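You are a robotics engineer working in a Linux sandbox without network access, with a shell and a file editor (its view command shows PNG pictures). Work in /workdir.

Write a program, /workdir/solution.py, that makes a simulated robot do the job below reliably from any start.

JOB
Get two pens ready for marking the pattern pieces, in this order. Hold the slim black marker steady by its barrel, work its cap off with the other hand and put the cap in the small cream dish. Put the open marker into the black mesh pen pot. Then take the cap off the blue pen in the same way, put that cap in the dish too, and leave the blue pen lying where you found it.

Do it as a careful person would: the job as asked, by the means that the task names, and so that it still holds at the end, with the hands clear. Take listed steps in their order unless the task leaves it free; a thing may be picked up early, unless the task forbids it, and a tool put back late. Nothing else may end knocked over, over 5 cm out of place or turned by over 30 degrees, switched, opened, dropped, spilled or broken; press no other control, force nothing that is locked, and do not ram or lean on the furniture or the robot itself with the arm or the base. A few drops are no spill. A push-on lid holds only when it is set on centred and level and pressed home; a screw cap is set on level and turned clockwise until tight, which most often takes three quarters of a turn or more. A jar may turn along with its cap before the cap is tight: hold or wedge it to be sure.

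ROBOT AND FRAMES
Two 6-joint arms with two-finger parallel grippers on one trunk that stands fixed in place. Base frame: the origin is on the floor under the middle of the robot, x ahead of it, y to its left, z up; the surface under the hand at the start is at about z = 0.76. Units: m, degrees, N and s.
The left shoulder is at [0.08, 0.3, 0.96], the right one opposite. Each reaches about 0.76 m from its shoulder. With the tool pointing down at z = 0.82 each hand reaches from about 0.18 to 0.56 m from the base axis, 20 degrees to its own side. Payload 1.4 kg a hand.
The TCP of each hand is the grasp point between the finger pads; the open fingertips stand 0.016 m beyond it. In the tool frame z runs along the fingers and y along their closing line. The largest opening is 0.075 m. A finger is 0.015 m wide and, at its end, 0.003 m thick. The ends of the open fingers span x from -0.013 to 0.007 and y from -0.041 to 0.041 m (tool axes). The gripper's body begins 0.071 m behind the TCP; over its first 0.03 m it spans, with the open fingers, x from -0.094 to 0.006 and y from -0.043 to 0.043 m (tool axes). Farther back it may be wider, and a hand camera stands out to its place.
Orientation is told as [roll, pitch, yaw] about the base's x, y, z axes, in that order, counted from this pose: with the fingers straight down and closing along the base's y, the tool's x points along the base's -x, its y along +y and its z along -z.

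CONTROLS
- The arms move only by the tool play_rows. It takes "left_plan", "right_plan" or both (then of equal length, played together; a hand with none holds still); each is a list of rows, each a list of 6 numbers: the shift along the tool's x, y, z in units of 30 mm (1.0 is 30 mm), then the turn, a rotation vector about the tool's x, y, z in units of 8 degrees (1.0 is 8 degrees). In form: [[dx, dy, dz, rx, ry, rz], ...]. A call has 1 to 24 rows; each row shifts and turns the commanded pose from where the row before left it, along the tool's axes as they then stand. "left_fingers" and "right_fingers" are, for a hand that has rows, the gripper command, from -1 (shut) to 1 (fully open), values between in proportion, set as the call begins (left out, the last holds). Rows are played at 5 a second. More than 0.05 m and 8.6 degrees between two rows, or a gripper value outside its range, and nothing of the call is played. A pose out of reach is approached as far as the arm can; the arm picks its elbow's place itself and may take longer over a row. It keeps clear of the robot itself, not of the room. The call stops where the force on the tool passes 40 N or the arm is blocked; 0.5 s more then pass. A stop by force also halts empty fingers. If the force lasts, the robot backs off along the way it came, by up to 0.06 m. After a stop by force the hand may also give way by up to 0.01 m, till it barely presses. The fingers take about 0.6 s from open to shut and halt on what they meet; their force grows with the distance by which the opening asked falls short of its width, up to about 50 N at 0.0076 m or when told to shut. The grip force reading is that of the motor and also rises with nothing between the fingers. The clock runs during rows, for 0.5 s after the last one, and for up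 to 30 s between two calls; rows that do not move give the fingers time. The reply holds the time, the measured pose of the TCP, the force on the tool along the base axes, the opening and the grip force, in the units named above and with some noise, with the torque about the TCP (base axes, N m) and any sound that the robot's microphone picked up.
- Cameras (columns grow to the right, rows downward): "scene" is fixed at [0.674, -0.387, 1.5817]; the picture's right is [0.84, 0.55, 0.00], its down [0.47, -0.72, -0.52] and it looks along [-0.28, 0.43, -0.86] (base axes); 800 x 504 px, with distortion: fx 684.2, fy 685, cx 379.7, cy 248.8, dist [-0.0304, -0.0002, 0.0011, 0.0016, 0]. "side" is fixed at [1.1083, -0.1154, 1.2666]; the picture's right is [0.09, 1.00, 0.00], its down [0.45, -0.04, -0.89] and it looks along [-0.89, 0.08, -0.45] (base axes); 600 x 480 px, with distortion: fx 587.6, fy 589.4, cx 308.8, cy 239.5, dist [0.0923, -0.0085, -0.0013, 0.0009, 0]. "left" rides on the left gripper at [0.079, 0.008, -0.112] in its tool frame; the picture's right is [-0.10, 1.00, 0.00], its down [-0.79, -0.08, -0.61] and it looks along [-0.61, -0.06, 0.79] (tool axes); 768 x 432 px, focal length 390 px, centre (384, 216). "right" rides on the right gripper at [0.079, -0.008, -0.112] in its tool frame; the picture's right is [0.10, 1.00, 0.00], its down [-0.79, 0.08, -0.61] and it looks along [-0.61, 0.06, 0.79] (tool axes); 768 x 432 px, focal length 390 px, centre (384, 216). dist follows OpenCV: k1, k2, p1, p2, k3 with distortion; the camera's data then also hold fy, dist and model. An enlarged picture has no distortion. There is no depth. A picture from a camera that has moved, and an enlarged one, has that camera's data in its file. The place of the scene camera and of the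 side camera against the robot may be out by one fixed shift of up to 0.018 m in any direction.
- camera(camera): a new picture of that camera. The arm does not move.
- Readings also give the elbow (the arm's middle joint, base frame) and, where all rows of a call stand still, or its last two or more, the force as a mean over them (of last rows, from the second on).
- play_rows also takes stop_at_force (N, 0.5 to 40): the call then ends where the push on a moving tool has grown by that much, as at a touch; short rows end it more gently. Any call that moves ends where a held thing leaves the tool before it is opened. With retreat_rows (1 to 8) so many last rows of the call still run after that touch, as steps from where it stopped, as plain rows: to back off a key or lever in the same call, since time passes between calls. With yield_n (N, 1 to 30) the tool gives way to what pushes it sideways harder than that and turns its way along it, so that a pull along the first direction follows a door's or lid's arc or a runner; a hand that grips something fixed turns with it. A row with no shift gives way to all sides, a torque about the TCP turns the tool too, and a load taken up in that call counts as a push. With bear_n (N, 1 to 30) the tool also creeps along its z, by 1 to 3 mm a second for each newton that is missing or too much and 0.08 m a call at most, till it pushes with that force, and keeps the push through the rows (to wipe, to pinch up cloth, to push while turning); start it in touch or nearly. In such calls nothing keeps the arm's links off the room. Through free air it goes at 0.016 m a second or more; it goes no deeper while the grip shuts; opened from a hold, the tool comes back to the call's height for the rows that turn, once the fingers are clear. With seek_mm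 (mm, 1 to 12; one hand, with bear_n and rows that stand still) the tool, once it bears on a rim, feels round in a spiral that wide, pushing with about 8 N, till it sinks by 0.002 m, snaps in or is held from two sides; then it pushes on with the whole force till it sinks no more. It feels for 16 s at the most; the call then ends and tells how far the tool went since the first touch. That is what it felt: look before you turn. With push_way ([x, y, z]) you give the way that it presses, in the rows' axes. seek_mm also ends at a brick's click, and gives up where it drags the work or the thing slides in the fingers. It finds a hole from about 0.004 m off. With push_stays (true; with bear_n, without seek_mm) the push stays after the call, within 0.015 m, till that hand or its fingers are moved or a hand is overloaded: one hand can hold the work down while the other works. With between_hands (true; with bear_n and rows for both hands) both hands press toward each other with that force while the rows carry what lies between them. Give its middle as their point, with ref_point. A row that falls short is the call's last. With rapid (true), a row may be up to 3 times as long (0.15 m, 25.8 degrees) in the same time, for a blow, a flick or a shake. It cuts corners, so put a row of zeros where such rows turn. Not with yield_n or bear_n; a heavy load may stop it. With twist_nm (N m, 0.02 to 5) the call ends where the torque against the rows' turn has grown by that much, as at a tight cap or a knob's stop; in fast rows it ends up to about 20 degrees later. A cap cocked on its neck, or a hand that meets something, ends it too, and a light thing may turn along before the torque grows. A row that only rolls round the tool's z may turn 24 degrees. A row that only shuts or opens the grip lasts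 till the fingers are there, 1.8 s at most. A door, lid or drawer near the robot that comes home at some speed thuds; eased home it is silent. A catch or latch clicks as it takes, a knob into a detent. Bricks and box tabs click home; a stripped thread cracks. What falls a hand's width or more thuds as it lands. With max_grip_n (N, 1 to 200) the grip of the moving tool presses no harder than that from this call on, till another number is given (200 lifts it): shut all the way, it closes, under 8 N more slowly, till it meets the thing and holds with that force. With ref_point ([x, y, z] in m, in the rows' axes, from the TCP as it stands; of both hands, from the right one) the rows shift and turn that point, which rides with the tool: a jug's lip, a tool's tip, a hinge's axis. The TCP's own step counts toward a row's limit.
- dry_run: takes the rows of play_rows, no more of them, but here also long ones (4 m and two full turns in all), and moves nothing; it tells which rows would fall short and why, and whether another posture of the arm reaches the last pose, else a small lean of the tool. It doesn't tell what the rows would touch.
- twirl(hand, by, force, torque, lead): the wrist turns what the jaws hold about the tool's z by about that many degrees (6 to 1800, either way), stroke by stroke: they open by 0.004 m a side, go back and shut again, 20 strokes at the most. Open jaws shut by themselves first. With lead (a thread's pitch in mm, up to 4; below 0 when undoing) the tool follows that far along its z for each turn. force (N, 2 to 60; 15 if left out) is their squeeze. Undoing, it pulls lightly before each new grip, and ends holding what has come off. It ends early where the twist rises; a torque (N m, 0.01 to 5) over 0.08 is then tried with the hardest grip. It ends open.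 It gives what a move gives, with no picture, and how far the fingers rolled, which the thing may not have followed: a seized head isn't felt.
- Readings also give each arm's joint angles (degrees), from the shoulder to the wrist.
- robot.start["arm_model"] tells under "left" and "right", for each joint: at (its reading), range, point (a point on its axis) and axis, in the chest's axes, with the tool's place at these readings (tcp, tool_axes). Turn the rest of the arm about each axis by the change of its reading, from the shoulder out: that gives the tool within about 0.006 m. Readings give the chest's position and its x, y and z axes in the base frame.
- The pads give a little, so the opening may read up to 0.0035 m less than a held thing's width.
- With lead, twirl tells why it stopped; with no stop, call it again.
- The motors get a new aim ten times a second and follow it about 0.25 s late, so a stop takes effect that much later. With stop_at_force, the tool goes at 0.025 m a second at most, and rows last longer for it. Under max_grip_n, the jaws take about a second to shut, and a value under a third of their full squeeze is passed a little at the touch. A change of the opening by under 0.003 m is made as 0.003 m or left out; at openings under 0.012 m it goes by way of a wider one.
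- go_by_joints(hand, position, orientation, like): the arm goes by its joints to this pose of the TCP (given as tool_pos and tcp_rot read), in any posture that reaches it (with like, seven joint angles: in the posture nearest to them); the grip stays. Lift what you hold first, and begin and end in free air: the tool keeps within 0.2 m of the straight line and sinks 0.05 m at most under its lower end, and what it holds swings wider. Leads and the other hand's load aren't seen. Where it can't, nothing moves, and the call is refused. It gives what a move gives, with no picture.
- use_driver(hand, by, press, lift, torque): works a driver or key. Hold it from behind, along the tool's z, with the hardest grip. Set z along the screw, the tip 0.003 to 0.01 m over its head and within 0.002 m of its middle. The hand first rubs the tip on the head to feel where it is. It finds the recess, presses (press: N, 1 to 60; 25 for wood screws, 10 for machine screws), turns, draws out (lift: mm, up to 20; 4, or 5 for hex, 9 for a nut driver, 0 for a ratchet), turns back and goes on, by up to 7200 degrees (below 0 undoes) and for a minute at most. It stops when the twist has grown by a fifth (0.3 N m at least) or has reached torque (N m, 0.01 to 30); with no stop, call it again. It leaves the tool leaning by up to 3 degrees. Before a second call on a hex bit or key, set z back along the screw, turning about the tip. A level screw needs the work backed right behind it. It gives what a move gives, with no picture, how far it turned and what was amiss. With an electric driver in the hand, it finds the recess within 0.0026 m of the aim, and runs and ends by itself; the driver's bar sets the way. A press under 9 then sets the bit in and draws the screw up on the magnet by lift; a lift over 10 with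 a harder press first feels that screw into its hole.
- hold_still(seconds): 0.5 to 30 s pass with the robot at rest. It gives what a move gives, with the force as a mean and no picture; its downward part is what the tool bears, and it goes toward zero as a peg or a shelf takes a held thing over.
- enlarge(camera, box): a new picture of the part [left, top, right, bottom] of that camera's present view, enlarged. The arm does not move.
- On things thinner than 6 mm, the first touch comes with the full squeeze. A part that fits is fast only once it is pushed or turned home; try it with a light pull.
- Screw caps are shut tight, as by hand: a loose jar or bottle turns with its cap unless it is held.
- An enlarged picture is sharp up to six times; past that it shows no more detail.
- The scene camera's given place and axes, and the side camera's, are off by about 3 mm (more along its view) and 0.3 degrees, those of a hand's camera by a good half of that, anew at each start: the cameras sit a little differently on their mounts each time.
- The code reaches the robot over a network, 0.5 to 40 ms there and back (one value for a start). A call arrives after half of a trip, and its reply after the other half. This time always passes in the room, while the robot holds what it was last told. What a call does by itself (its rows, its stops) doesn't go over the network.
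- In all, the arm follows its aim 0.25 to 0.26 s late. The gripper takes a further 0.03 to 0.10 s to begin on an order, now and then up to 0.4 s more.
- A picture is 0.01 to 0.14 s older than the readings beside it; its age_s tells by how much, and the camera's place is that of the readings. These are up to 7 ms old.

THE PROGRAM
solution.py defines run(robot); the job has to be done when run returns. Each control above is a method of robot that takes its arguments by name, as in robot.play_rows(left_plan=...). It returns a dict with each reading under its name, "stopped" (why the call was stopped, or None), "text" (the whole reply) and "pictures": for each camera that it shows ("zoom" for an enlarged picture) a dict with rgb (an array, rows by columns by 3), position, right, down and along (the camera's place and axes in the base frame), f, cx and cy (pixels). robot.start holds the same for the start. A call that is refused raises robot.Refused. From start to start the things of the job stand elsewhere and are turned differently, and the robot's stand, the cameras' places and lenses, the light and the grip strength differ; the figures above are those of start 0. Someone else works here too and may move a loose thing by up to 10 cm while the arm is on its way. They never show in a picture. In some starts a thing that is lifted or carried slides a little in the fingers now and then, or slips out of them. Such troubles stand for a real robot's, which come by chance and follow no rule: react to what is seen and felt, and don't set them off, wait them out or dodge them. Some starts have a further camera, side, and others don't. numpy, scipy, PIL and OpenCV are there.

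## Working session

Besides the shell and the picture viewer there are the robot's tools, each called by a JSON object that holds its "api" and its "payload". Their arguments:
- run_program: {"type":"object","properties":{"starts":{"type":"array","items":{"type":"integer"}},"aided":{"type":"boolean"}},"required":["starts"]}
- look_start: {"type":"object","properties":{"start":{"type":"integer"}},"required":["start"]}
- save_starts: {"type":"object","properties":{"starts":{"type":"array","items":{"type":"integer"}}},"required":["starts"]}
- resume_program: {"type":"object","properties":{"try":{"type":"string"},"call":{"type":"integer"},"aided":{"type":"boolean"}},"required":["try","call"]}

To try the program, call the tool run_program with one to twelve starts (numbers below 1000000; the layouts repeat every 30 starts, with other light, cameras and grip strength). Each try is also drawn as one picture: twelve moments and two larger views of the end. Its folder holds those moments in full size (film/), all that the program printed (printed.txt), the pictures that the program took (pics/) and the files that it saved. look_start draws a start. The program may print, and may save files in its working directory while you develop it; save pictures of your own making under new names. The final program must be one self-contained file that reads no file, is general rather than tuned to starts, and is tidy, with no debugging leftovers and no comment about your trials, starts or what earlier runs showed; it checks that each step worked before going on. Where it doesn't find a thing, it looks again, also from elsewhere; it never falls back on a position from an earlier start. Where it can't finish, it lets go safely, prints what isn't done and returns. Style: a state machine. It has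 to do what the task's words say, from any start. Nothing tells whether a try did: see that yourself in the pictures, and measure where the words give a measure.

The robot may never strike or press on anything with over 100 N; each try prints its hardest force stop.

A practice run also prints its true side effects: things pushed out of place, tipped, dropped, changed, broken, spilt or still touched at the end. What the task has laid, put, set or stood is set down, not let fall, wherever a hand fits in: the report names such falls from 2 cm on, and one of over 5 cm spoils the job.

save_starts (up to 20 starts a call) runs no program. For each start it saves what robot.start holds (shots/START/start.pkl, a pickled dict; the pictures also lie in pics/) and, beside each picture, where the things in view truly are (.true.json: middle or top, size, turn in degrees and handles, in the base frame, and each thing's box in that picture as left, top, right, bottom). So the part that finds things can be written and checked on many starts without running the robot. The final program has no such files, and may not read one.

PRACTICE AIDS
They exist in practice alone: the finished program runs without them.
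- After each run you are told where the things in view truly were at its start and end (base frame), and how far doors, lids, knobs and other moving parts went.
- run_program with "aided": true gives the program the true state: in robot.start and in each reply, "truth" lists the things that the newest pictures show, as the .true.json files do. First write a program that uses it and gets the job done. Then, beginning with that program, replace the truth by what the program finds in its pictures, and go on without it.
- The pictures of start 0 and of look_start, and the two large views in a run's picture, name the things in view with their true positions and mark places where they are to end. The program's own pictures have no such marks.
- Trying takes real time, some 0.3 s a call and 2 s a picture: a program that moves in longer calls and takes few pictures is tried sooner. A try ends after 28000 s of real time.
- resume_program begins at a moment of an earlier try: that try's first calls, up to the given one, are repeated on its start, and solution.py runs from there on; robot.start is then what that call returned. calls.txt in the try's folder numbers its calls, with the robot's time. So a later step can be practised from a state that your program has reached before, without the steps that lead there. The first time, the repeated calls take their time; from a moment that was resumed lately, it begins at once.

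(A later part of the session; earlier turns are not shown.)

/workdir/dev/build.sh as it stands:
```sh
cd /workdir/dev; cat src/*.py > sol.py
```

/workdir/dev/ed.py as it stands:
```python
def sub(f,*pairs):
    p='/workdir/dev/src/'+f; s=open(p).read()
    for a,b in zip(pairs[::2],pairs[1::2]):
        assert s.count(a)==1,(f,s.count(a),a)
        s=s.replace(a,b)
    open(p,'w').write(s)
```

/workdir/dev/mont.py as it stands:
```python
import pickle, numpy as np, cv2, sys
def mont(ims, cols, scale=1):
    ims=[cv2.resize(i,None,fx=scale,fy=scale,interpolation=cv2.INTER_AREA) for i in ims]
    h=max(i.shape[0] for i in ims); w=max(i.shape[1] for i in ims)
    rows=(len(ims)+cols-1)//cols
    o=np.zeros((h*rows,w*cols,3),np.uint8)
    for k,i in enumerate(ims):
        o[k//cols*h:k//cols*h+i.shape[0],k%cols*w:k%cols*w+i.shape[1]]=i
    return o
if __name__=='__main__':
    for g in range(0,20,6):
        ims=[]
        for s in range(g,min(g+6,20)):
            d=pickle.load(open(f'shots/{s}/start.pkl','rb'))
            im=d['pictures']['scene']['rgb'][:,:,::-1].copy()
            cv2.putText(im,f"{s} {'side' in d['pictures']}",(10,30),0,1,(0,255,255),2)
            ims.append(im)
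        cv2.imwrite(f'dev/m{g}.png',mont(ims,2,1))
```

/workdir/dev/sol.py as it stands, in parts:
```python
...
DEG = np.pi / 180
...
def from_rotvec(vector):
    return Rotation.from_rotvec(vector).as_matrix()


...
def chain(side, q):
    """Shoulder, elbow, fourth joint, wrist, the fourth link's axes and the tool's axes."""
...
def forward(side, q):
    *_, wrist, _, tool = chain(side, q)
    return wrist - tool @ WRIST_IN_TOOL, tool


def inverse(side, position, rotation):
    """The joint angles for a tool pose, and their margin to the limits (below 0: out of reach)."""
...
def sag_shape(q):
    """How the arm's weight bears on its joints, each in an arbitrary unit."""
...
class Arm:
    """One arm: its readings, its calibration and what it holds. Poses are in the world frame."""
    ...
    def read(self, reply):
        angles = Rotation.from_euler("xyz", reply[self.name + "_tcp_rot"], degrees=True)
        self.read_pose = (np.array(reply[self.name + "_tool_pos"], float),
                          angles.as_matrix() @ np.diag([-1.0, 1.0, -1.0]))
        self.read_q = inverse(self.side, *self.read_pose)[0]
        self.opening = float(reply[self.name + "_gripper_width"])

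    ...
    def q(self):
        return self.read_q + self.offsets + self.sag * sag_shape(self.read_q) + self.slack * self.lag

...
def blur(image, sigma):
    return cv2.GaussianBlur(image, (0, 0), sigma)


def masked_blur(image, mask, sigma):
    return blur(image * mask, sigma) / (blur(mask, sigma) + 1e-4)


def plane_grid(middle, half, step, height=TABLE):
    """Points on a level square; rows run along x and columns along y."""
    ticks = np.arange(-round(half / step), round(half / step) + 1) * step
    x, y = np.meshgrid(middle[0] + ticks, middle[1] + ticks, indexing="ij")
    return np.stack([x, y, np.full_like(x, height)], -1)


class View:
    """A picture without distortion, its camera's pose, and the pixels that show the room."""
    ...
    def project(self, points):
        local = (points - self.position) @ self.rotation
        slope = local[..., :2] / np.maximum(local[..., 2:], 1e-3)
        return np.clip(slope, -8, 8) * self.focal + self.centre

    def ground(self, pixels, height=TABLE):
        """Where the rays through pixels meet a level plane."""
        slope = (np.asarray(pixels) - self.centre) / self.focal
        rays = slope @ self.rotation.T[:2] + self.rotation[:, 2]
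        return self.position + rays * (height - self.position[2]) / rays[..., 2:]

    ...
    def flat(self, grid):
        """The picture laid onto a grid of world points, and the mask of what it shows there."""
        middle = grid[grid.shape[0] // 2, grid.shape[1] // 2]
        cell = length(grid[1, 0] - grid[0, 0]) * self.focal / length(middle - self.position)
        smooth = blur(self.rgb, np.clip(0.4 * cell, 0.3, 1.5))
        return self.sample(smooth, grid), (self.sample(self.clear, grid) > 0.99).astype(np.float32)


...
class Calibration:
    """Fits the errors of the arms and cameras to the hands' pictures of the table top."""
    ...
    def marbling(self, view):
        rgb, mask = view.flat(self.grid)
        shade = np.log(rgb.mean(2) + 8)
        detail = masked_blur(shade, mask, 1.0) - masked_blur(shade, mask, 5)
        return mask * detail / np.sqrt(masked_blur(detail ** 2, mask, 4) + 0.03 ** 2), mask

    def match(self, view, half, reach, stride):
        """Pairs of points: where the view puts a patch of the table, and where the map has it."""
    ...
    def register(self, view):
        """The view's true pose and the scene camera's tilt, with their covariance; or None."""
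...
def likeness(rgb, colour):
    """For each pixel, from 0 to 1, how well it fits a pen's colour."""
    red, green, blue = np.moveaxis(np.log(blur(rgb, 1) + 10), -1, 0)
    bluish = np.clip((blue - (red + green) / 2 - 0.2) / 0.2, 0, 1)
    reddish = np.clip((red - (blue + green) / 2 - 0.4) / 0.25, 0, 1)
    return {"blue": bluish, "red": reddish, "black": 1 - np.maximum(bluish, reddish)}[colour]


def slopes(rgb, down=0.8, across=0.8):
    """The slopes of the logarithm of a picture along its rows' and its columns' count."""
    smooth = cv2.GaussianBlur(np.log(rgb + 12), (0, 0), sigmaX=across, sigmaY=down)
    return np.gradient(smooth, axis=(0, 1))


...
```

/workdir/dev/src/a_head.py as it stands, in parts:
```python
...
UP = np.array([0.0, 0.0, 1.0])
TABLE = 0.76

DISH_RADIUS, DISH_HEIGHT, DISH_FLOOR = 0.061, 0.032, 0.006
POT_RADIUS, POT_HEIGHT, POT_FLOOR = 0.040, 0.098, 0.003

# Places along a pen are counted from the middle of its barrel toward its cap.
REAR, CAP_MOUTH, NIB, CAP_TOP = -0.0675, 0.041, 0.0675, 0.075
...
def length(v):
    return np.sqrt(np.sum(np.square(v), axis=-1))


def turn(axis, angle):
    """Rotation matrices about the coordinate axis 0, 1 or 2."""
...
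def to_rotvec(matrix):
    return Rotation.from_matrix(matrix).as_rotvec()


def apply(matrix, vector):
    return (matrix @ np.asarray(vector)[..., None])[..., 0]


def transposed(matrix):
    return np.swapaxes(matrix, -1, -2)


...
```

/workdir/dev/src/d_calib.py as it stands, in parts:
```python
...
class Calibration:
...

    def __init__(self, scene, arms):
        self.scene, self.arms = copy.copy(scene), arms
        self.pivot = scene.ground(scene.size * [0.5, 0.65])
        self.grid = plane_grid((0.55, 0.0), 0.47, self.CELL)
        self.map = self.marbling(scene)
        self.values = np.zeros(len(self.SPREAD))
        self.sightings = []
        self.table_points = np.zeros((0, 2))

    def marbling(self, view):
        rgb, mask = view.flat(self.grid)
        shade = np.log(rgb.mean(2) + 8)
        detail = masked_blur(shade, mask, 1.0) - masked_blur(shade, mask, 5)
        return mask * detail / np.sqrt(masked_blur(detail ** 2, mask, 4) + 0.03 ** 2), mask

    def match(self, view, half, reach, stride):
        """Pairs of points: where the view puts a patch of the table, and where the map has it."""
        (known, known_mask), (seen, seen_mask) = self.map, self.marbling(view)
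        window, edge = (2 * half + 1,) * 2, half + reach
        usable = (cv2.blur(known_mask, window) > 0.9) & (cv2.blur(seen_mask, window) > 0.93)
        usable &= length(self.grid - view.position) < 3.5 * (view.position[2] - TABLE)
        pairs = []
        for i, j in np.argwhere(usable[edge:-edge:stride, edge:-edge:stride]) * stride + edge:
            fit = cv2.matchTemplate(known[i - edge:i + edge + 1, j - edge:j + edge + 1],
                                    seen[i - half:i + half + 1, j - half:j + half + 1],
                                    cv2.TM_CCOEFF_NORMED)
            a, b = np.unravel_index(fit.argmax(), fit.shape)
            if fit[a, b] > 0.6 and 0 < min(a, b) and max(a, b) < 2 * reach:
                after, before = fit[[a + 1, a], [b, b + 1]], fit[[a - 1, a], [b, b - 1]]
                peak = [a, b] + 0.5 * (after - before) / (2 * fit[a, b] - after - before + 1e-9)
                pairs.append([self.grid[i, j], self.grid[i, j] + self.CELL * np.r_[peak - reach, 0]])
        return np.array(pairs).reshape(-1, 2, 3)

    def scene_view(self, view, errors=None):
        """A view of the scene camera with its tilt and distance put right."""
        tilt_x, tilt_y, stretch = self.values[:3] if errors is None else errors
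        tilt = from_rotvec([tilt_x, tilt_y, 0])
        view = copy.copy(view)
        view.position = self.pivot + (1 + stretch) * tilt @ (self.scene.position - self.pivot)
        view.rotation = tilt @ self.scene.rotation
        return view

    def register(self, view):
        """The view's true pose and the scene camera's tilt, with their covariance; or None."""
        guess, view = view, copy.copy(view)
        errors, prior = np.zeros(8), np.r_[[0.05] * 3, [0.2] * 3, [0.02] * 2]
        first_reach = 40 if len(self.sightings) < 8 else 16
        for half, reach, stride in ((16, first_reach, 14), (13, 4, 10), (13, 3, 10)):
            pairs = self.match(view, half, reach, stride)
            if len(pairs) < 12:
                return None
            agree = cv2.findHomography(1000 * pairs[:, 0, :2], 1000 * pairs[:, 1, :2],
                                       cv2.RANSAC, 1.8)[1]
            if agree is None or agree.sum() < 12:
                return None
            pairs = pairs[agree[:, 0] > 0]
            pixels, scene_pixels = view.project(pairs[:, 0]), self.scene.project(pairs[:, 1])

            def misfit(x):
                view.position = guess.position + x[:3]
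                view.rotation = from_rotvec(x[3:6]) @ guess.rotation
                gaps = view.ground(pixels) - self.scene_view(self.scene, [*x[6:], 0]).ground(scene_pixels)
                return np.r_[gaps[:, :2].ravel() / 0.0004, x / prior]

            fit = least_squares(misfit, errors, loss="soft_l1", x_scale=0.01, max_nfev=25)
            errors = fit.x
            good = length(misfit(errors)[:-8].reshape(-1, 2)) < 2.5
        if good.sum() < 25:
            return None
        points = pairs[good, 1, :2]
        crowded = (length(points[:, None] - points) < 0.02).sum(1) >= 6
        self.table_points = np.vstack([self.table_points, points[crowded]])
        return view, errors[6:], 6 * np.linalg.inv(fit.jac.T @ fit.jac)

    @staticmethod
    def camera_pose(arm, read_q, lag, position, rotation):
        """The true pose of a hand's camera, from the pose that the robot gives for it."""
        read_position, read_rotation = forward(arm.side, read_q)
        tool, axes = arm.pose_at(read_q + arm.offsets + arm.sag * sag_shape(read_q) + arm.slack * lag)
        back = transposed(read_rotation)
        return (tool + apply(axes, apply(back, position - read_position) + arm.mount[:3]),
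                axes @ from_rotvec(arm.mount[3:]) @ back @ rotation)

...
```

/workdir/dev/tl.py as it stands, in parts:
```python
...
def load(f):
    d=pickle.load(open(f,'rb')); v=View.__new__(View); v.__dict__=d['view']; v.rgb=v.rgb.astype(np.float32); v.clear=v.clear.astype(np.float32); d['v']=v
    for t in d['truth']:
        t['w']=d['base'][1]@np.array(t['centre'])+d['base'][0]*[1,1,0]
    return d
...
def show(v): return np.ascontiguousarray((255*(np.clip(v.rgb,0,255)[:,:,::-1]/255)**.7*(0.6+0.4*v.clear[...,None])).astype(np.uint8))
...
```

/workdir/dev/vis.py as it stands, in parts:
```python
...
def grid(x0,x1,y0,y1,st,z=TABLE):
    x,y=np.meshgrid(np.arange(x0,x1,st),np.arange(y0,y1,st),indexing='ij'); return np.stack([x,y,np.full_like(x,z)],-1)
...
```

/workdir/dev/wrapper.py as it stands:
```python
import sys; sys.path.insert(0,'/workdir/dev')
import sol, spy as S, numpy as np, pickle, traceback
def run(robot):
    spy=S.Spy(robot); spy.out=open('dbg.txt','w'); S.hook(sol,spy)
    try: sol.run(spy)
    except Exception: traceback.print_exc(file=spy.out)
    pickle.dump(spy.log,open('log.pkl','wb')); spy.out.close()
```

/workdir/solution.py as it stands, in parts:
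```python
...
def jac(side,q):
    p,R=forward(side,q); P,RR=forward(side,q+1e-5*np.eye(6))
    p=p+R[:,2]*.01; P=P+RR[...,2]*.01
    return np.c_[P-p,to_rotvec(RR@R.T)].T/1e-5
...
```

{"api": "resume_program", "payload": {"try": "006_start3", "call": 146, "aided": true}}

```text
start 3: the program ran to its end; ended at 189 s after 9 calls; force stops 0; side effects: blue pen was pushed out of place; blue pen is still touched; blue pen/cap is still touched; picture: runs/008_start3/film.png
truly, at the start (base frame, m): pattern marker middle [0.587, 0.116, 0.766], turned -135.0 degrees; button dish middle [0.38, 0.037, 0.776], turned -142.0 degrees; pen pot middle [0.574, -0.03, 0.809], turned 159.0 degrees; blue fabric pen middle [0.512, -0.149, 0.766], turned -135.0 degrees; pen cap middle [0.551, -0.191, 0.766], turned -135.0 degrees; red fabric pen middle [0.586, -0.245, 0.766], turned -128.0 degrees; pen cap middle [0.544, 0.155, 0.766], turned -135.0 degrees; pen cap middle [0.629, -0.283, 0.766], turned -128.0 degrees; pocket welt piece middle [0.672, -0.205, 0.761], its own corners [[0.644, -0.106, 0.76], [0.573, -0.177, 0.76], [0.7, -0.304, 0.761], [0.771, -0.233, 0.76]], 100% lying open; spray button middle [0.247, -0.615, 0.877], slid to -0.0 (shut 0.0, open 0.005); steam slider middle [0.266, -0.623, 0.866], slid to 0.0 (shut 0.0, open 0.01); fill flap middle [0.283, -0.633, 0.857], turned to -0.0 degrees (shut 0.0, open 120.0); steam shot button middle [0.242, -0.63, 0.877], slid to -0.0 (shut 0.0, open 0.005); heat dial middle [0.205, -0.612, 0.836], turned to 0.0 degrees (shut 0.0, open 270.0); steam iron middle [0.212, -0.614, 0.829], turned 164.0 degrees; interfacing offcut middle [0.544, -0.634, 0.766], its own corners [[0.537, -0.597, 0.766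], [0.483, -0.653, 0.767], [0.559, -0.661, 0.766], [0.619, -0.645, 0.766]], 100% lying open
truly, at the end (base frame, m): pattern marker middle [0.572, -0.032, 0.819], turned -59.0 degrees; button dish middle [0.38, 0.037, 0.776], turned -142.0 degrees; pen pot middle [0.574, -0.03, 0.809], turned 159.0 degrees; blue fabric pen middle [0.491, 0.094, 0.79], turned -33.0 degrees; pen cap middle [0.608, 0.197, 0.879], turned -10.0 degrees; pen cap middle [0.384, 0.042, 0.773], turned -131.0 degrees; pattern weight middle [0.866, 0.103, 0.775], turned -135.0 degrees; pocket welt piece middle [0.672, -0.205, 0.761], its own corners [[0.644, -0.106, 0.76], [0.573, -0.177, 0.76], [0.7, -0.304, 0.761], [0.771, -0.233, 0.76]], 100% lying open; red fabric pen middle [0.571, -0.266, 0.766], turned -100.0 degrees; pattern weight middle [0.921, 0.051, 0.775], turned -115.0 degrees; pen cap middle [0.628, -0.278, 0.766], turned -100.0 degrees
truly, parts that move: spray button slides from 0 (shut) to 5 (open) mm: -0 at the start, -0 to -0 on the way, -0 at the end; steam slider slides from 0 (shut) to 10 (open) mm: 0 at the start, 0 to 0 on the way, 0 at the end; fill flap turns from 0 (shut) to 120 (open) degrees: -0 at the start, -0 to -0 on the way, -0 at the end; steam shot button slides from 0 (shut) to 5 (open) mm: -0 at the start, -0 to -0 on the way, -0 at the end; heat dial turns from 0 (shut) to 270 (open) degrees: 0 at the start, 0 to 0 on the way, 0 at the end; self clean button slides from 0 (shut) to 2 (open) mm: -0 at the start, -0 to -0 on the way, -0 at the end
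2.0 [1. 3. 1.] [ 0. -1.  1.] [13, 21] None None
3.0 [1. 3. 1.] [-0. -2. -0.] [20, 30] None None
4.0 [2. 3. 1.] [-1. -2. -0.] [28, 40] None None
5.0 [2. 4. 1.] [-1. -2. -1.] [35, 49] None None
6.0 [2. 4. 1.] [-1. -3. -1.] [42, 58] None None
7.0 [3. 5. 0.] [-3. -2. -2.] [50, 67] None None
8.0 [35. 31. 14.] [-41. -36. -36.] [19, 16] pop None
[36. 32. 16.] [-43. -38. -37.] [0.0119, 0.009]
[('pattern marker', [0.572, -0.032, 0.819], -59.0, 145), ('blue fabric pen', [0.491, 0.094, 0.79], -33.0, 78), ('pen cap', [0.608, 0.197, 0.879], -10.0, 57)]
```

```bash
cd /workdir/dev; cp wrapper.py ../solution.py; cat > t7.py <<'E'
from tl import *
import sys
def sightings(run,start):
    L=pickle.load(open(run+'/log.pkl','rb'))
    st=pickle.load(open(f'/workdir/shots/{start}/start.pkl','rb'))
    arms={n:Arm(n,st) for n in('left','right')}
    over=load(sorted(glob.glob(run+'/v*_over.pkl'))[0]); cal=Calibration(over['v'],list(arms.values()))
    js={n:sorted(glob.glob(run+f'/pics/*_{n}.json'))[1:] for n in arms}
    out=[]
    for n,c,k,r in L:
        for name,a in arms.items():
            if c=='play_rows' and name+'_plan' in k:
                p,R=a.command
                for row in k[name+'_plan']:
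                    p=p+R@np.array(row[:3])*.03; R=R@from_rotvec(np.array(row[3:])*8*DEG)
                a.command=p,R
            if name+'_tool_pos' in r: a.read(r)
        if c=='camera' and k['camera'] in arms:
            name=k['camera']; a=arms[name]; j=json.load(open(js[name].pop(0))); d=load(run+f'/v{n:03d}_{name}.pkl')
            g=View(dict(j,rgb=d['v'].rgb)); f=cal.register(d['v'])
            if f is None: print(n,name,'failed',len(cal.match(d['v'],16,40,14)),len(cal.match(d['v'],13,8,10))); continue
            out.append(dict(n=n,side=a.side,q=a.read_q,D=a.read_q-inverse(a.side,*a.command)[0],gp=g.position,gR=g.rotation,p=f[0].position,R=f[0].rotation,tilt=f[1],cov=f[2],pivot=cal.pivot))
    return out
if __name__=='__main__':
    S=sightings('/workdir/runs/006_start3',3); pickle.dump(S,open('S6.pkl','wb'))
    for s in S: print(s['n'],s['side'],np.degrees(s['q']).round(),1000*np.sqrt(np.diag(s['cov']))[:3])
    ims=[show(load(f'/workdir/runs/006_start3/v{n:03d}_right.pkl')['v']) for n in (60,64,104,118,130,183)]
    cv2.imwrite('v.png',mont(ims,2,.75))
E
python3 t7.py
```

```text
104 right failed 0 0
111 right failed 0 0
183 right failed 107 248
194 right failed 103 244
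9 1 [-20.  55.  47.  64.  -0.   1.] [0.8 0.6 0.4]
12 1 [-48.  51.  62.  52.  27.  74.] [1.  1.1 1. ]
15 1 [-39.  57.  48.  51. -12.  16.] [0.9 1.5 3.2]
18 1 [-12.  56.  47.  67.  -5. -81.] [1.3 0.9 1.7]
23 -1 [18. 54. 48. 71.  1.  1.] [0.7 0.5 0.3]
26 -1 [ 49.  57.  51.  63. -32. -76.] [0.7 0.4 0.4]
29 -1 [ 39.  59.  47.  41.  -0. -23.] [0.7 0.9 1.5]
32 -1 [ 7. 55. 50. 77. 12. 75.] [1.3 1.  1.1]
39 1 [-16.  57.  54.  57.  -6.  24.] [0.9 0.3 0.3]
52 1 [-16.  57.  57.  54.  -7.  24.] [1.  0.3 0.3]
60 -1 [-8. 47. 72. 68. 37. 29.] [1.6 1.3 1.4]
64 -1 [-3. 49. 77. 57. 37. 34.] [1.2 0.9 1.3]
77 1 [-46.  39.  91.  17. -10.  -2.] [2.2 1.3 2.3]
79 -1 [-2. 49. 78. 60. 38. 35.] [0.5 0.4 0.6]
85 1 [-37.  32.  99.  36.  -0.   2.] [0.3 0.3 0.4]
96 1 [-38.  32.  97.  37.  -0.   2.] [0.3 0.3 0.3]
118 -1 [ 22.  49.  69.  58. -13.  68.] [2.1 1.9 4.4]
130 -1 [ 22.  50.  71.  56. -14.  69.] [4.4 3.2 5.1]
139 1 [  2.  38.  86.  25. -35. -32.] [1.8 0.7 2.8]
145 1 [ -3.  46.  81.  20. -33. -36.] [2.  0.7 2.7]
158 1 [  0.  57.  55.  43. -37. -31.] [2.1 1.4 3.7]
160 -1 [40. 59. 55. 22.  6.  2.] [1.4 2.3 1.8]
166 1 [-41.  36.  89.  56.  16. -91.] [1.6 2.8 2.1]
177 1 [-41.  36.  89.  56.  16. -92.] [1.3 1.3 1.3]
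```

View /workdir/dev/v.png

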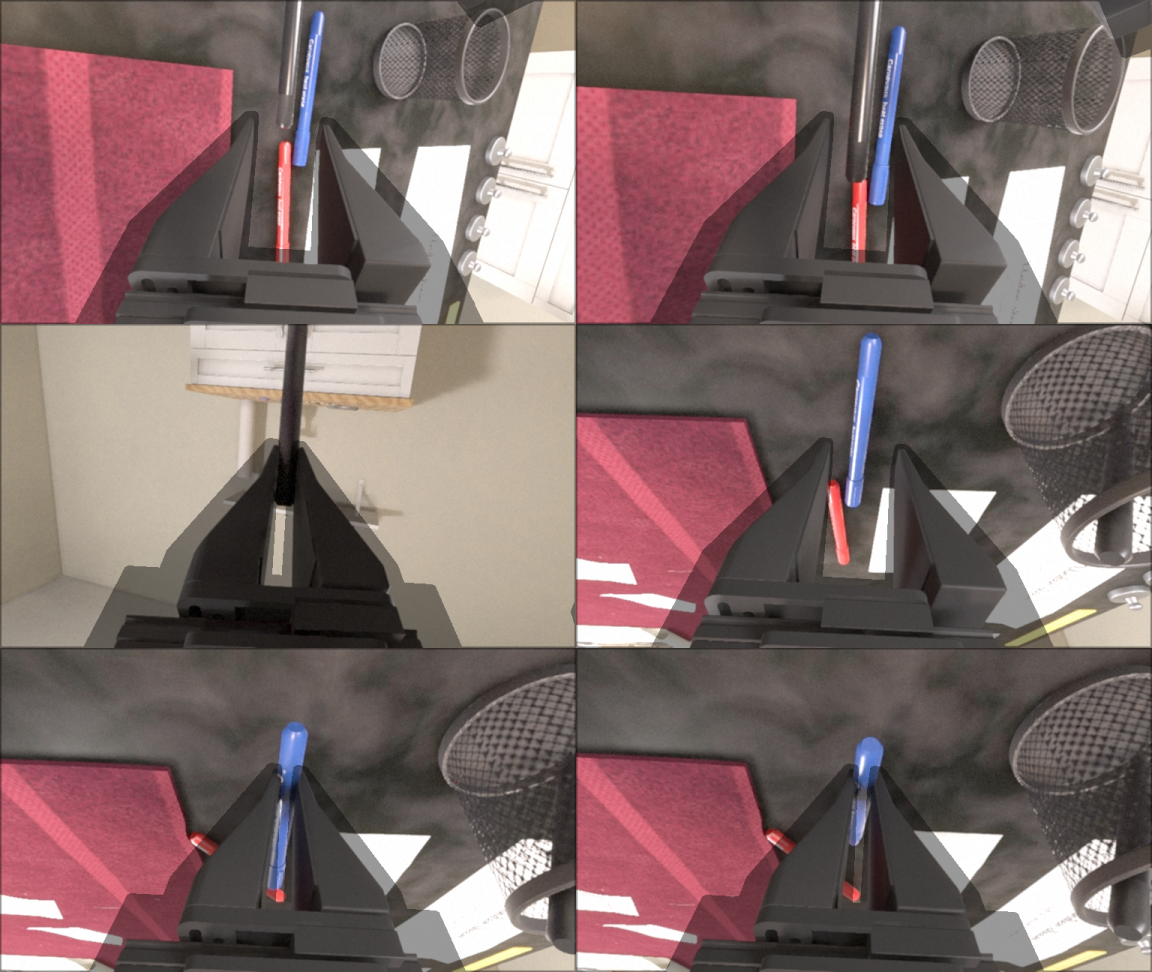

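```bash
cd /workdir/dev; cat > t8.py <<'E'
from tl import *
run='/workdir/runs/006_start3'
over=load(run+'/v005_over.pkl'); cal=Calibration(over['v'],[])
ims=[]
for f in ('v183_right','v060_right','v015_left'):
    v=load(f'{run}/{f}.pkl')['v']; pairs=cal.match(v,13,8,10); seen,m=cal.marbling(v)
    c=((np.median(pairs[:,0,:2],0)-cal.grid[0,0,:2])/cal.CELL).astype(int); sl=np.s_[c[0]-130:c[0]+130,c[1]-130:c[1]+130]
    for im in (seen,cal.map[0]):
        im=cv2.cvtColor(cv2.resize(np.clip(128+70*im[sl],0,255).astype(np.uint8),None,fx=2,fy=2),cv2.COLOR_GRAY2BGR); ims.append(im)
    for a,b in pairs:
        u=2*((a[:2]-cal.grid[0,0,:2])/cal.CELL-c+130); w=u+3000*(b-a)[:2]
        cv2.line(ims[-2],tuple(u[::-1].astype(int).tolist()),tuple(w[::-1].astype(int).tolist()),(0,255,0)); cv2.circle(ims[-2],tuple(u[::-1].astype(int).tolist()),1,(0,0,255),-1)
cv2.imwrite('v.png',mont(ims[::2]+ims[1::2],3,.85))
E
python3 t8.py
```

```text
(no output)
```

View /workdir/dev/v.png

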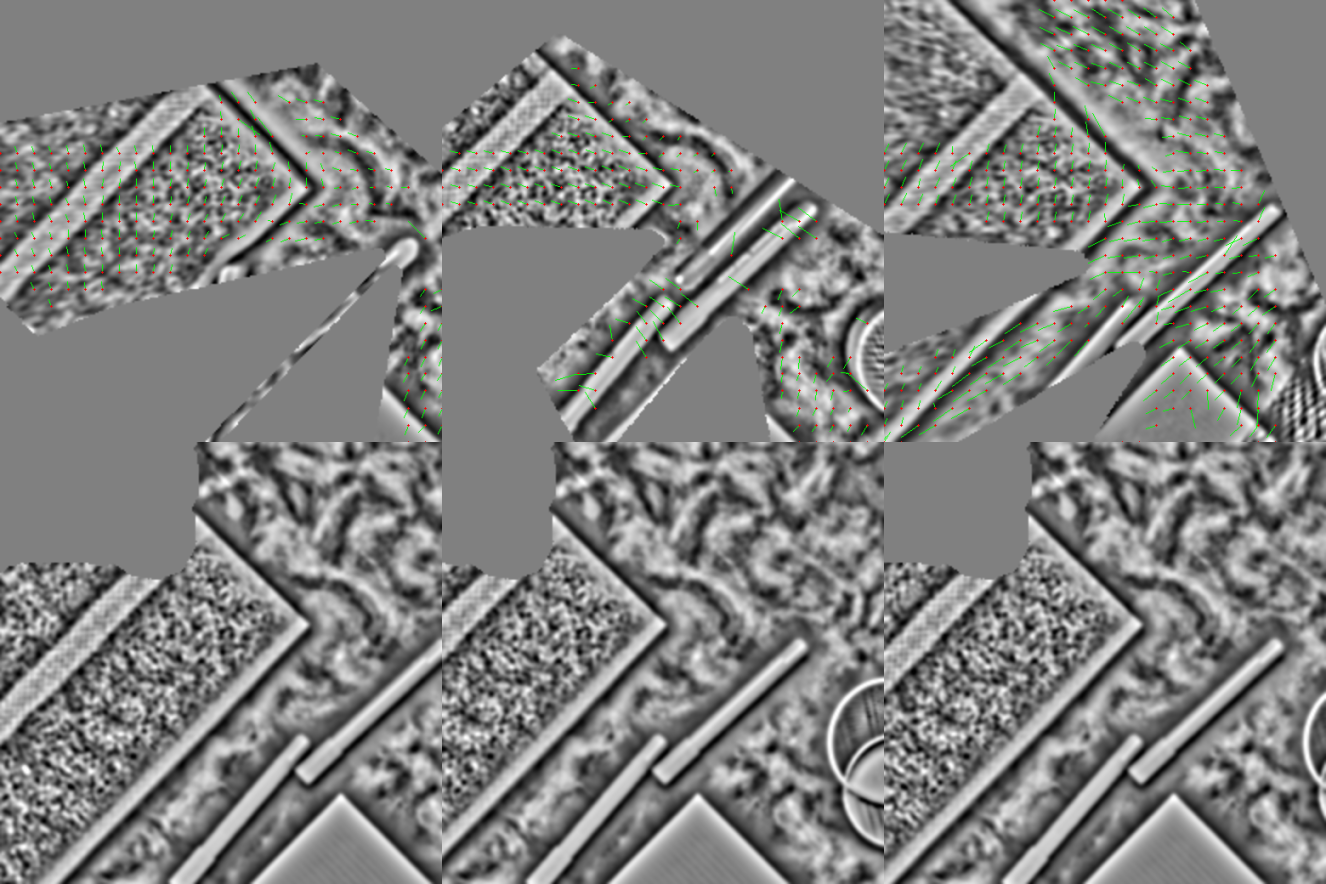

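```bash
cd /workdir/dev; python3 - <<'E'
s=open('src/d_calib.py').read()
a=s.index('    def __init__(self, scene, arms):'); b=s.index('    def scene_view(')
s=s[:a]+'''    def __init__(self, scene, arms):
        self.scene, self.arms = copy.copy(scene), arms
        self.pivot = scene.ground(scene.size * [0.5, 0.65])
        self.grid = plane_grid((0.55, 0.0), 0.47, self.CELL)
        red = likeness(scene.flat(self.grid + CLOTH_HEIGHT * UP)[0], "red") > 0.5
        cloth = cv2.morphologyEx(red.astype(np.uint8), cv2.MORPH_OPEN, np.ones((15, 15)))
        self.grid[..., 2] += CLOTH_HEIGHT * cloth
        self.even = 1 - cv2.morphologyEx(cloth, cv2.MORPH_GRADIENT, np.ones((9, 9)))
        self.map = self.marbling(scene)
        self.values = np.zeros(len(self.SPREAD))
        self.sightings = []
        self.table_points = np.zeros((0, 2))

    def marbling(self, view):
        """The fine pattern of the table and the cloth, without the outlines of things on them."""
        rgb, mask = view.flat(self.grid)
        outlines = sum(np.square(slope).sum(-1) for slope in slopes(rgb)) > 0.2 ** 2
        mask *= self.even * cv2.erode(1 - outlines.astype(np.uint8), np.ones((5, 5)))
        shade = np.log(rgb.mean(2) + 8)
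        detail = masked_blur(shade, mask, 1.0) - masked_blur(shade, mask, 4)
        return mask * detail / np.sqrt(masked_blur(detail ** 2, mask, 4) + 0.03 ** 2), mask

    def match(self, view, half, reach, stride):
        """For patches of the table: where the view puts them, by how much they lie elsewhere
        in the map, and a matrix that weighs that shift."""
        (known, known_mask), (seen, seen_mask) = self.map, self.marbling(view)
        window, edge = (2 * half + 1,) * 2, half + reach
        usable = (cv2.blur(known_mask, window) > 0.7) & (cv2.blur(seen_mask, window) > 0.75)
        usable &= length(self.grid - view.position) < 3.5 * (view.position[2] - TABLE)
        matches = []
        for i, j in np.argwhere(usable[edge:-edge:stride, edge:-edge:stride]) * stride + edge:
            fit = cv2.matchTemplate(known[i - edge:i + edge + 1, j - edge:j + edge + 1],
                                    seen[i - half:i + half + 1, j - half:j + half + 1],
                                    cv2.TM_CCOEFF_NORMED)
            a, b = np.unravel_index(fit.argmax(), fit.shape)
            if fit[a, b] > 0.55 and 0 < min(a, b) and max(a, b) < 2 * reach:
                first, second = (np.array(np.gradient(f, axis=(-2, -1), edge_order=2)) for f in (
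                    fit[a - 1:a + 2, b - 1:b + 2], np.gradient(fit[a - 1:a + 2, b - 1:b + 2], edge_order=2)))
                bends, axes = np.linalg.eigh(-second[..., 1, 1])
                if bends[0] > 0.01:
                    peak = np.array([a, b]) - reach + axes @ (first[:, 1, 1] @ axes / bends)
                    sharpness = np.minimum(np.sqrt(bends / (1.05 - fit[a, b])), 0.8) / 0.0002
                    matches.append((self.grid[i, j], self.CELL * np.r_[peak, 0], (axes * sharpness).T))
        return [np.array(column) for column in zip(*matches)] if len(matches) >= 12 else None

'''+s[b:]
a=s.index('    def register('); b=s.index('    @staticmethod')
s=s[:a]+'''    def register(self, view):
        """The view's true pose and the scene camera's tilt, with their covariance; or None."""
        guess, view = view, copy.copy(view)
        errors, prior = np.zeros(9), np.r_[[0.05] * 3, [0.2] * 3, [0.02] * 2, 0.001]
        first_reach = 40 if len(self.sightings) < 8 else 16
        for half, reach, stride in ((16, first_reach, 14), (13, 4, 10), (13, 3, 10)):
            matches = self.match(view, half, reach, stride)
            if matches is None:
                return None
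            points, shifts, _ = matches
            agree = cv2.findHomography(1000 * points[:, :2], 1000 * (points + shifts)[:, :2],
                                       cv2.RANSAC, 1.8)[1]
            if agree is None or agree.sum() < 12:
                return None
            points, shifts, weights = (column[agree[:, 0] > 0] for column in matches)
            pixels, scene_pixels = view.project(points), self.scene.project(points + shifts)

            def misfit(x):
                view.position = guess.position + x[:3]
                view.rotation = from_rotvec(x[3:6]) @ guess.rotation
                heights = points[:, 2:] + x[8] * (points[:, 2:] > TABLE)
                gaps = (view.ground(pixels, heights)
                        - self.scene_view(self.scene, [*x[6:8], 0]).ground(scene_pixels, heights))
                return np.r_[apply(weights, gaps[:, :2]).ravel(), x / prior]

            fit = least_squares(misfit, errors, loss="soft_l1", x_scale=0.01, max_nfev=25)
            errors = fit.x
            good = length(misfit(errors)[:-9].reshape(-1, 2)) < 2.5
        self.dbg = (len(good), good.sum(), np.median(np.abs(misfit(errors))), 1000 * errors[8], np.degrees(errors[6:8]))  # DBG
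        if good.sum() < 25:
            return None
        points = points[good, :2]
        crowded = (length(points[:, None] - points) < 0.02).sum(1) >= 6
        self.table_points = np.vstack([self.table_points, points[crowded]])
        return view, errors[6:8], 4 * np.linalg.inv(fit.jac.T @ fit.jac)[:8, :8]

'''+s[b:]
open('src/d_calib.py','w').write(s)
from ed import sub
sub('a_head.py','0.040, 0.098, 0.003\n','0.040, 0.098, 0.003\nCLOTH_HEIGHT = 0.0045\n','0.061, 0.032, 0.006','0.061, 0.032, 0.007')
E
sh build.sh; python3 - <<'E'
s=open('/workdir/dev/t7.py').read()
s=s.replace("print(n,name,'failed',len(cal.match(d['v'],16,40,14)),len(cal.match(d['v'],13,8,10))); continue","print(n,name,'failed'); continue\n            print(n,name,cal.dbg[:2],'%.2f cloth %.1f'%cal.dbg[2:4],100*cal.dbg[4],1000*np.sqrt(np.diag(f[2]))[:3],1000*(f[0].position-d['v'].position))").replace("cal.dbg[:2]","*cal.dbg[:2]")
s=s[:s.index("    for s in S: print")]
open('/workdir/dev/t7.py','w').write(s)
E
python3 t7.py
```

```text
9 left 218 206 0.54 cloth 0.3 [-19.1 -19.6] [0.4 0.4 0.3] [0.  0.5 0.1]
12 left 144 115 0.59 cloth 0.3 [-4.1  8.8] [0.5 0.3 0.4] [0.5 1.2 0.9]
15 left 273 267 0.56 cloth 0.2 [ 29.5 -35.5] [0.3 0.4 0.5] [-0.9 -0.1  4.5]
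18 left 168 156 0.52 cloth 0.0 [20.9 13. ] [0.6 0.5 0.8] [-0.3  1.6  7. ]
23 right 292 258 0.67 cloth 0.0 [  1.  -27.3] [0.4 0.2 0.2] [ 0.2 -4.5  4.5]
26 right 274 258 0.54 cloth 0.0 [-10.3 -16.1] [0.4 0.2 0.3] [ 0.7 -0.5  2.1]
29 right 199 183 0.72 cloth 0.0 [ 12.1 -39.1] [0.4 0.6 0.9] [ 0.4 -1.4  2.2]
32 right 186 177 0.42 cloth 0.4 [-12.   28.8] [0.7 0.4 0.5] [ 1.4 -1.3  4.3]
39 left 198 189 0.47 cloth 0.3 [-24.9 -18. ] [0.4 0.2 0.2] [0.1 2.5 1.7]
52 left 177 169 0.46 cloth 0.0 [-50.5 -65.8] [0.6 0.2 0.2] [0.2 1.8 1.9]
60 right 153 141 0.38 cloth 0.4 [-30.  -32.5] [0.7 0.6 0.6] [ 2.3 -1.2  4. ]
64 right 123 117 0.38 cloth 0.3 [-16.  -30.1] [0.6 0.3 0.5] [ 0.9 -1.1  3.6]
77 left 171 156 0.64 cloth 0.2 [-37.  40.] [0.8 0.8 1.1] [-3.7  0.   1.6]
79 right 225 213 0.52 cloth 0.4 [-19.6 -29.1] [0.3 0.2 0.3] [-0.5 -2.4  3.6]
85 left 284 267 0.56 cloth 0.2 [-7.1  1.8] [0.2 0.2 0.2] [-3.5  1.6  2.1]
96 left 270 253 0.64 cloth 0.4 [-6.7 -6.8] [0.2 0.2 0.2] [-2.9  1.8  1.9]
104 right failed
111 right failed
118 right 193 189 0.41 cloth 0.4 [-56.8 -30.8] [0.2 0.4 0.7] [-0.9 -0.2  3.8]
130 right 220 198 0.58 cloth 0.5 [-19.8 -77.2] [0.3 0.4 0.6] [-0.4 -0.4  2.1]
139 left 156 152 0.37 cloth 0.0 [ 25.  -22.8] [1.  0.4 1.5] [-1.8  3.5  4.7]
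145 left 139 138 0.33 cloth 0.0 [ 11.9 -41.5] [1.  0.4 1.4] [-0.9  3.1  4.3]
158 left 107 106 0.30 cloth 0.0 [ -3.2 -36.7] [1.1 0.8 2. ] [-1.2  3.7  4.1]
160 right 158 148 0.76 cloth 0.0 [ 74.3 -55. ] [1.  1.6 1.2] [-1.2 -0.9  2. ]
166 left 73 66 0.64 cloth 0.0 [  -1.5 -158. ] [0.9 0.8 1.2] [-1.2  0.2 -1.7]
177 left 106 100 0.58 cloth 0.0 [ -97.2 -101.4] [0.7 0.8 0.7] [-1.  -0.1  0.2]
183 right 227 199 0.61 cloth 0.5 [-38.3 -56.9] [0.3 0.4 0.6] [-0.6  0.6  1.8]
194 right 207 185 0.60 cloth 0.7 [-30.8 -63.6] [0.3 0.4 0.7] [-0.3  0.6  2. ]
```

```bash
cd /workdir/dev; sed -i 's/CLOTH_HEIGHT = 0.0045/CLOTH_HEIGHT = 0.005/' src/a_head.py; sh build.sh; python3 t7.py >/dev/null; cat > t9.py <<'E'
from tl import *
import sys
np.set_printoptions(precision=2,suppress=True,linewidth=200)
S=pickle.load(open(sys.argv[1] if len(sys.argv)>1 else 'S6.pkl','rb'))
A={k:np.array([s[k] for s in S]) for k in S[0]}
side=A['side']; q=A['q']
def grav(q):
    def U(q):
        sh,el,fo,wr,li,tool=chain(1,q)
        return 9.81*(1.4*(sh+el)[...,2]/2+1.0*(el+fo)[...,2]/2+0.45*(fo+wr)[...,2]/2+0.4*(wr+0.03*tool[...,2])[...,2]+0.55*(wr+tool@[0.0,0,0.09])[...,2]+0.08*(wr+tool@[.11,0,.045])[...,2])
    return -(U(q[:,None]+1e-5*np.eye(6))-U(q)[:,None])/1e-5
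G=grav(q); K=np.array([80,80,80,10,10,10])
def fk(q): 
    p,R=forward(1,q); return p+np.outer(side-1,[0,.3,0]),R
rp,rR=fk(q)
W=np.linalg.inv(np.linalg.cholesky(A['cov']+np.diag(Calibration.POSE_NOISE**2)))
base=dict(tilt=[.35*DEG]*2,st=[.015],sh=[.012,.012,.005],yaw=[.4*DEG],off=np.tile(DEG*np.array([1,.7,1,2.5,2,2.5]),2),mo=np.tile([.0015]*3+[.2*DEG]*3,2))
ex=dict(sag=DEG*np.array([0,.3,.4,.4,0,0]),slack=[.1*DEG]*6,el=DEG*np.array([0,.1,.1,.5,.5,.5]),bl=[.3*DEG]*6,scale=[.01]*12,ext=DEG*np.array([.1,.1,.1,.5,.5,.5]),tool=[.5*DEG]*6,btilt=[.3*DEG]*6,bsh=[.003]*6)
def fit(names,show=False,use=None):
    P=dict(base,**{n:ex[n] for n in names}); sp=np.concatenate(list(P.values())); idx=np.cumsum([len(v) for v in P.values()])[:-1]
    i=(side<0)*1; use=np.ones(len(q),bool) if use is None else use
    def gaps(x):
        v=dict(zip(P,np.split(x*sp,idx))); g=lambda n,k=6:v.get(n,np.zeros(k))
        qq=q+v['off'].reshape(2,6)[i]+g('sag')*sag_shape(q)+g('slack')*np.tanh(A['D']/.003)+g('el')*G+g('bl')*np.tanh(G/.05)+g('scale',12).reshape(2,6)[i]*(q-q.mean(0))+g('ext')*K*A['D']
        p,R=fk(qq); 
        B=from_rotvec(g('btilt').reshape(2,3)[i]); o=np.outer(side,[0,.3,0])+[.06,0,.9]; p=apply(B,p-o)+o+g('bsh').reshape(2,3)[i]; R=B@R
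        T=turn(2,v['yaw'][0]); p=p@T.T+v['sh']; R=T@R@from_rotvec(g('tool').reshape(2,3)[i]); m=v['mo'].reshape(2,6)[i]
        cp=p+apply(R,apply(transposed(rR),A['gp']-rp)+m[:,:3]); cR=R@from_rotvec(m[:,3:])@transposed(rR)@A['gR']
        return np.c_[A['pivot']+(1+v['st'][0])*(A['p']-A['pivot'])-cp,to_rotvec(A['R']@transposed(cR)),A['tilt']-v['tilt']],v,p-cp
    f=least_squares(lambda x:np.r_[x,apply(W,gaps(x)[0])[use].ravel()],np.zeros(len(sp)),loss='soft_l1',f_scale=2)
    g,v,d=gaps(f.x); C=A['cov']; g=g[:,:6]-apply(C[:,:6,6:]@np.linalg.inv(C[:,6:,6:]),g[:,6:]); e=g[:,:3]+np.cross(g[:,3:],d)
    print(names,'cost %.0f'%f.cost,'rms',1000*np.sqrt((e**2).mean(0)),np.degrees(np.sqrt((g[:,3:]**2).mean(0))),'shift',1000*v['sh'],'st %.3f'%v['st'][0])
    if show:
        for k in v: print(' ',k,v[k]/(DEG if k not in('st','sh','scale','bsh') else .001))
        for n,a,b in zip(A['n'],e,g): print(n,1000*a,np.degrees(b[3:]))
if __name__=='__main__':
  for names in ([],['sag','slack'],['el','slack'],['el','bl','slack'],['el','slack','ext'],['el','slack','scale'],['el','slack','tool'],['el','slack','btilt','bsh']): fit(names)
  fit(['el','bl','slack','ext'],True)
E
python3 t9.py
```

```text
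[] cost 196 rms [0.76 0.93 1.05] [0.13 0.14 0.18] shift [-25.93  -5.38   2.92] st -0.012
['sag', 'slack'] cost 134 rms [0.47 0.51 0.97] [0.11 0.09 0.08] shift [-25.84  -5.67   1.73] st -0.014
['el', 'slack'] cost 134 rms [0.47 0.51 0.97] [0.1  0.09 0.08] shift [-25.81  -5.68   1.69] st -0.014
['el', 'bl', 'slack'] cost 134 rms [0.47 0.5  0.97] [0.11 0.09 0.09] shift [-25.88  -5.63   1.71] st -0.014
['el', 'slack', 'ext'] cost 128 rms [0.44 0.49 0.95] [0.09 0.08 0.08] shift [-25.73  -5.59   1.73] st -0.014
['el', 'slack', 'scale'] cost 127 rms [0.46 0.49 0.93] [0.1  0.09 0.08] shift [-26.    -5.62   1.52] st -0.014
['el', 'slack', 'tool'] cost 134 rms [0.47 0.51 0.97] [0.1  0.09 0.08] shift [-25.81  -5.68   1.67] st -0.014
['el', 'slack', 'btilt', 'bsh'] cost 104 rms [0.47 0.49 0.41] [0.1  0.07 0.08] shift [-24.65  -4.99   1.12] st -0.013
['el', 'bl', 'slack', 'ext'] cost 128 rms [0.45 0.49 0.95] [0.09 0.08 0.08] shift [-25.79  -5.54   1.74] st -0.014
  tilt [-0.12 -0.13]
  st [-14.]
  sh [-25.79  -5.54   1.74]
  yaw [1.14]
  off [-0.24 -0.25 -0.25 -3.74 -1.33  2.5  -1.49  0.15 -0.5  -1.86  1.13 -0.33]
  mo [-0.18 -0.04  0.23 -0.04  0.03  0.03  0.01  0.05  0.02  0.03  0.03 -0.03]
  el [ 0.    0.03 -0.02  0.39  0.03  0.07]
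  bl [ 0.   -0.02 -0.07 -0.02 -0.02 -0.  ]
  slack [ 0.17  0.13 -0.05 -0.03  0.05  0.03]
  ext [ 0.04 -0.07  0.03  0.19  0.08  0.1 ]
9 [ 0.34  0.5  -0.18] [-0.06 -0.06  0.15]
12 [ 0.56 -0.63 -2.  ] [-0.05  0.23 -0.04]
15 [ 0.48  0.98 -1.87] [0.29 0.06 0.03]
18 [-0.79 -1.06  0.94] [ 0.07 -0.11  0.02]
23 [ 0.12 -0.2   0.53] [ 0.   -0.02 -0.03]
26 [-0.18 -0.15 -1.3 ] [-0.08 -0.04  0.03]
29 [0.21 0.12 0.16] [ 0.01 -0.04  0.14]
32 [-0.29  0.22  0.01] [-0.06 -0.09 -0.03]
39 [0.47 0.19 0.33] [-0.02 -0.07  0.09]
52 [ 0.18 -0.42  1.08] [ 0.06 -0.08  0.06]
60 [ 0.81  0.7  -0.15] [ 0.04 -0.13  0.06]
64 [ 0.25 -0.23  0.5 ] [ 0.02  0.03 -0.08]
77 [-0.39 -0.93 -1.76] [-0.17  0.05  0.04]
79 [-0.66 -0.19  0.16] [-0.07  0.13  0.05]
85 [-0.61 -0.32  0.21] [ 0.1   0.01 -0.17]
96 [-0.12  0.1   0.3 ] [ 0.1  -0.01 -0.08]
118 [-0.62 -0.16  0.5 ] [ 0.11 -0.04 -0.02]
130 [-0.35  0.23  0.01] [ 0.01  0.05 -0.04]
139 [ 0.27 -0.24  1.13] [-0.05 -0.12 -0.07]
145 [0.45 0.27 1.25] [ 0.1   0.04 -0.  ]
158 [-0.93  0.74  0.66] [-0.01  0.13 -0.12]
160 [ 0.22  0.39 -0.79] [-0.14 -0.02 -0.  ]
166 [ 0.16  0.5  -1.94] [-0.14 -0.08  0.07]
177 [ 0.1   0.52 -0.31] [ 0.08 -0.06  0.07]
183 [-0.    0.09  0.3 ] [-0.   -0.06 -0.02]
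194 [ 0.35 -0.33 -0.  ] [-0.03  0.02 -0.11]
```

```bash
cd /workdir/dev; python3 - <<'E'
s=open('t9.py').read()
s=s.replace("yaw=[.4*DEG]","yaw=[1*DEG]").replace("bsh=[.003]*6)","bsh=[.003]*6,ct=[.5*DEG]*2)").replace("T=turn(2,v['yaw'][0])","T=from_rotvec(np.r_[g('ct',2),v['yaw']])")
s=s[:s.index("  for names in")]+"""  for names in (['sag','slack'],['sag','slack','btilt'],['sag','slack','bsh'],['sag','slack','ct'],['slack','ct'],['sag','slack','ct','ext'],['el','slack','ct','bl'],['el','slack','ct','btilt','bsh','tool','scale']): fit(names)
  fit(['sag','slack','ct'],True)
"""
s=s.replace("        for n,a,b in zip(A['n'],e,g): print(n,1000*a,np.degrees(b[3:]))\n","")
s+="  fit(['sag','slack','ct'],use=A['n']<35)\n"
open('t9.py','w').write(s)
E
python3 t9.py
```

```text
['sag', 'slack'] cost 132 rms [0.47 0.5  0.97] [0.11 0.09 0.08] shift [-25.79  -5.71   1.7 ] st -0.014
['sag', 'slack', 'btilt'] cost 106 rms [0.47 0.49 0.43] [0.11 0.08 0.08] shift [-25.23  -5.92   0.25] st -0.014
['sag', 'slack', 'bsh'] cost 131 rms [0.47 0.51 0.96] [0.11 0.09 0.09] shift [-25.07  -5.34   1.07] st -0.014
['sag', 'slack', 'ct'] cost 117 rms [0.45 0.49 0.6 ] [0.13 0.09 0.08] shift [-19.45  -3.2    0.23] st -0.015
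['slack', 'ct'] cost 132 rms [0.49 0.53 0.74] [0.14 0.13 0.08] shift [-21.11  -4.71   1.61] st -0.013
['sag', 'slack', 'ct', 'ext'] cost 109 rms [0.42 0.47 0.56] [0.11 0.08 0.07] shift [-18.73  -2.78   0.27] st -0.015
['el', 'slack', 'ct', 'bl'] cost 108 rms [0.46 0.51 0.45] [0.12 0.08 0.08] shift [-15.57  -3.02  -0.12] st -0.015
['el', 'slack', 'ct', 'btilt', 'bsh', 'tool', 'scale'] cost 100 rms [0.47 0.48 0.39] [0.1  0.07 0.08] shift [-19.28  -2.92   0.52] st -0.014
['sag', 'slack', 'ct'] cost 117 rms [0.45 0.49 0.6 ] [0.13 0.09 0.08] shift [-19.45  -3.2    0.23] st -0.015
  tilt [-0.1  -0.15]
  st [-14.83]
  sh [-19.45  -3.2    0.23]
  yaw [1.25]
  off [-0.3  -0.31 -0.57 -3.66 -1.62  2.45 -1.49 -0.06 -0.59 -1.74  1.09 -0.23]
  mo [-0.18 -0.03  0.25 -0.08 -0.01  0.03 -0.    0.05  0.01  0.01 -0.03 -0.03]
  sag [ 0.    0.32  0.04  0.43  0.   -0.  ]
  slack [0.2  0.05 0.04 0.04 0.07 0.05]
  ct [ 0.16 -0.36]
['sag', 'slack', 'ct'] cost 26 rms [0.62 1.05 1.05] [0.26 0.12 0.11] shift [-10.3   -5.44  -5.18] st -0.015
```

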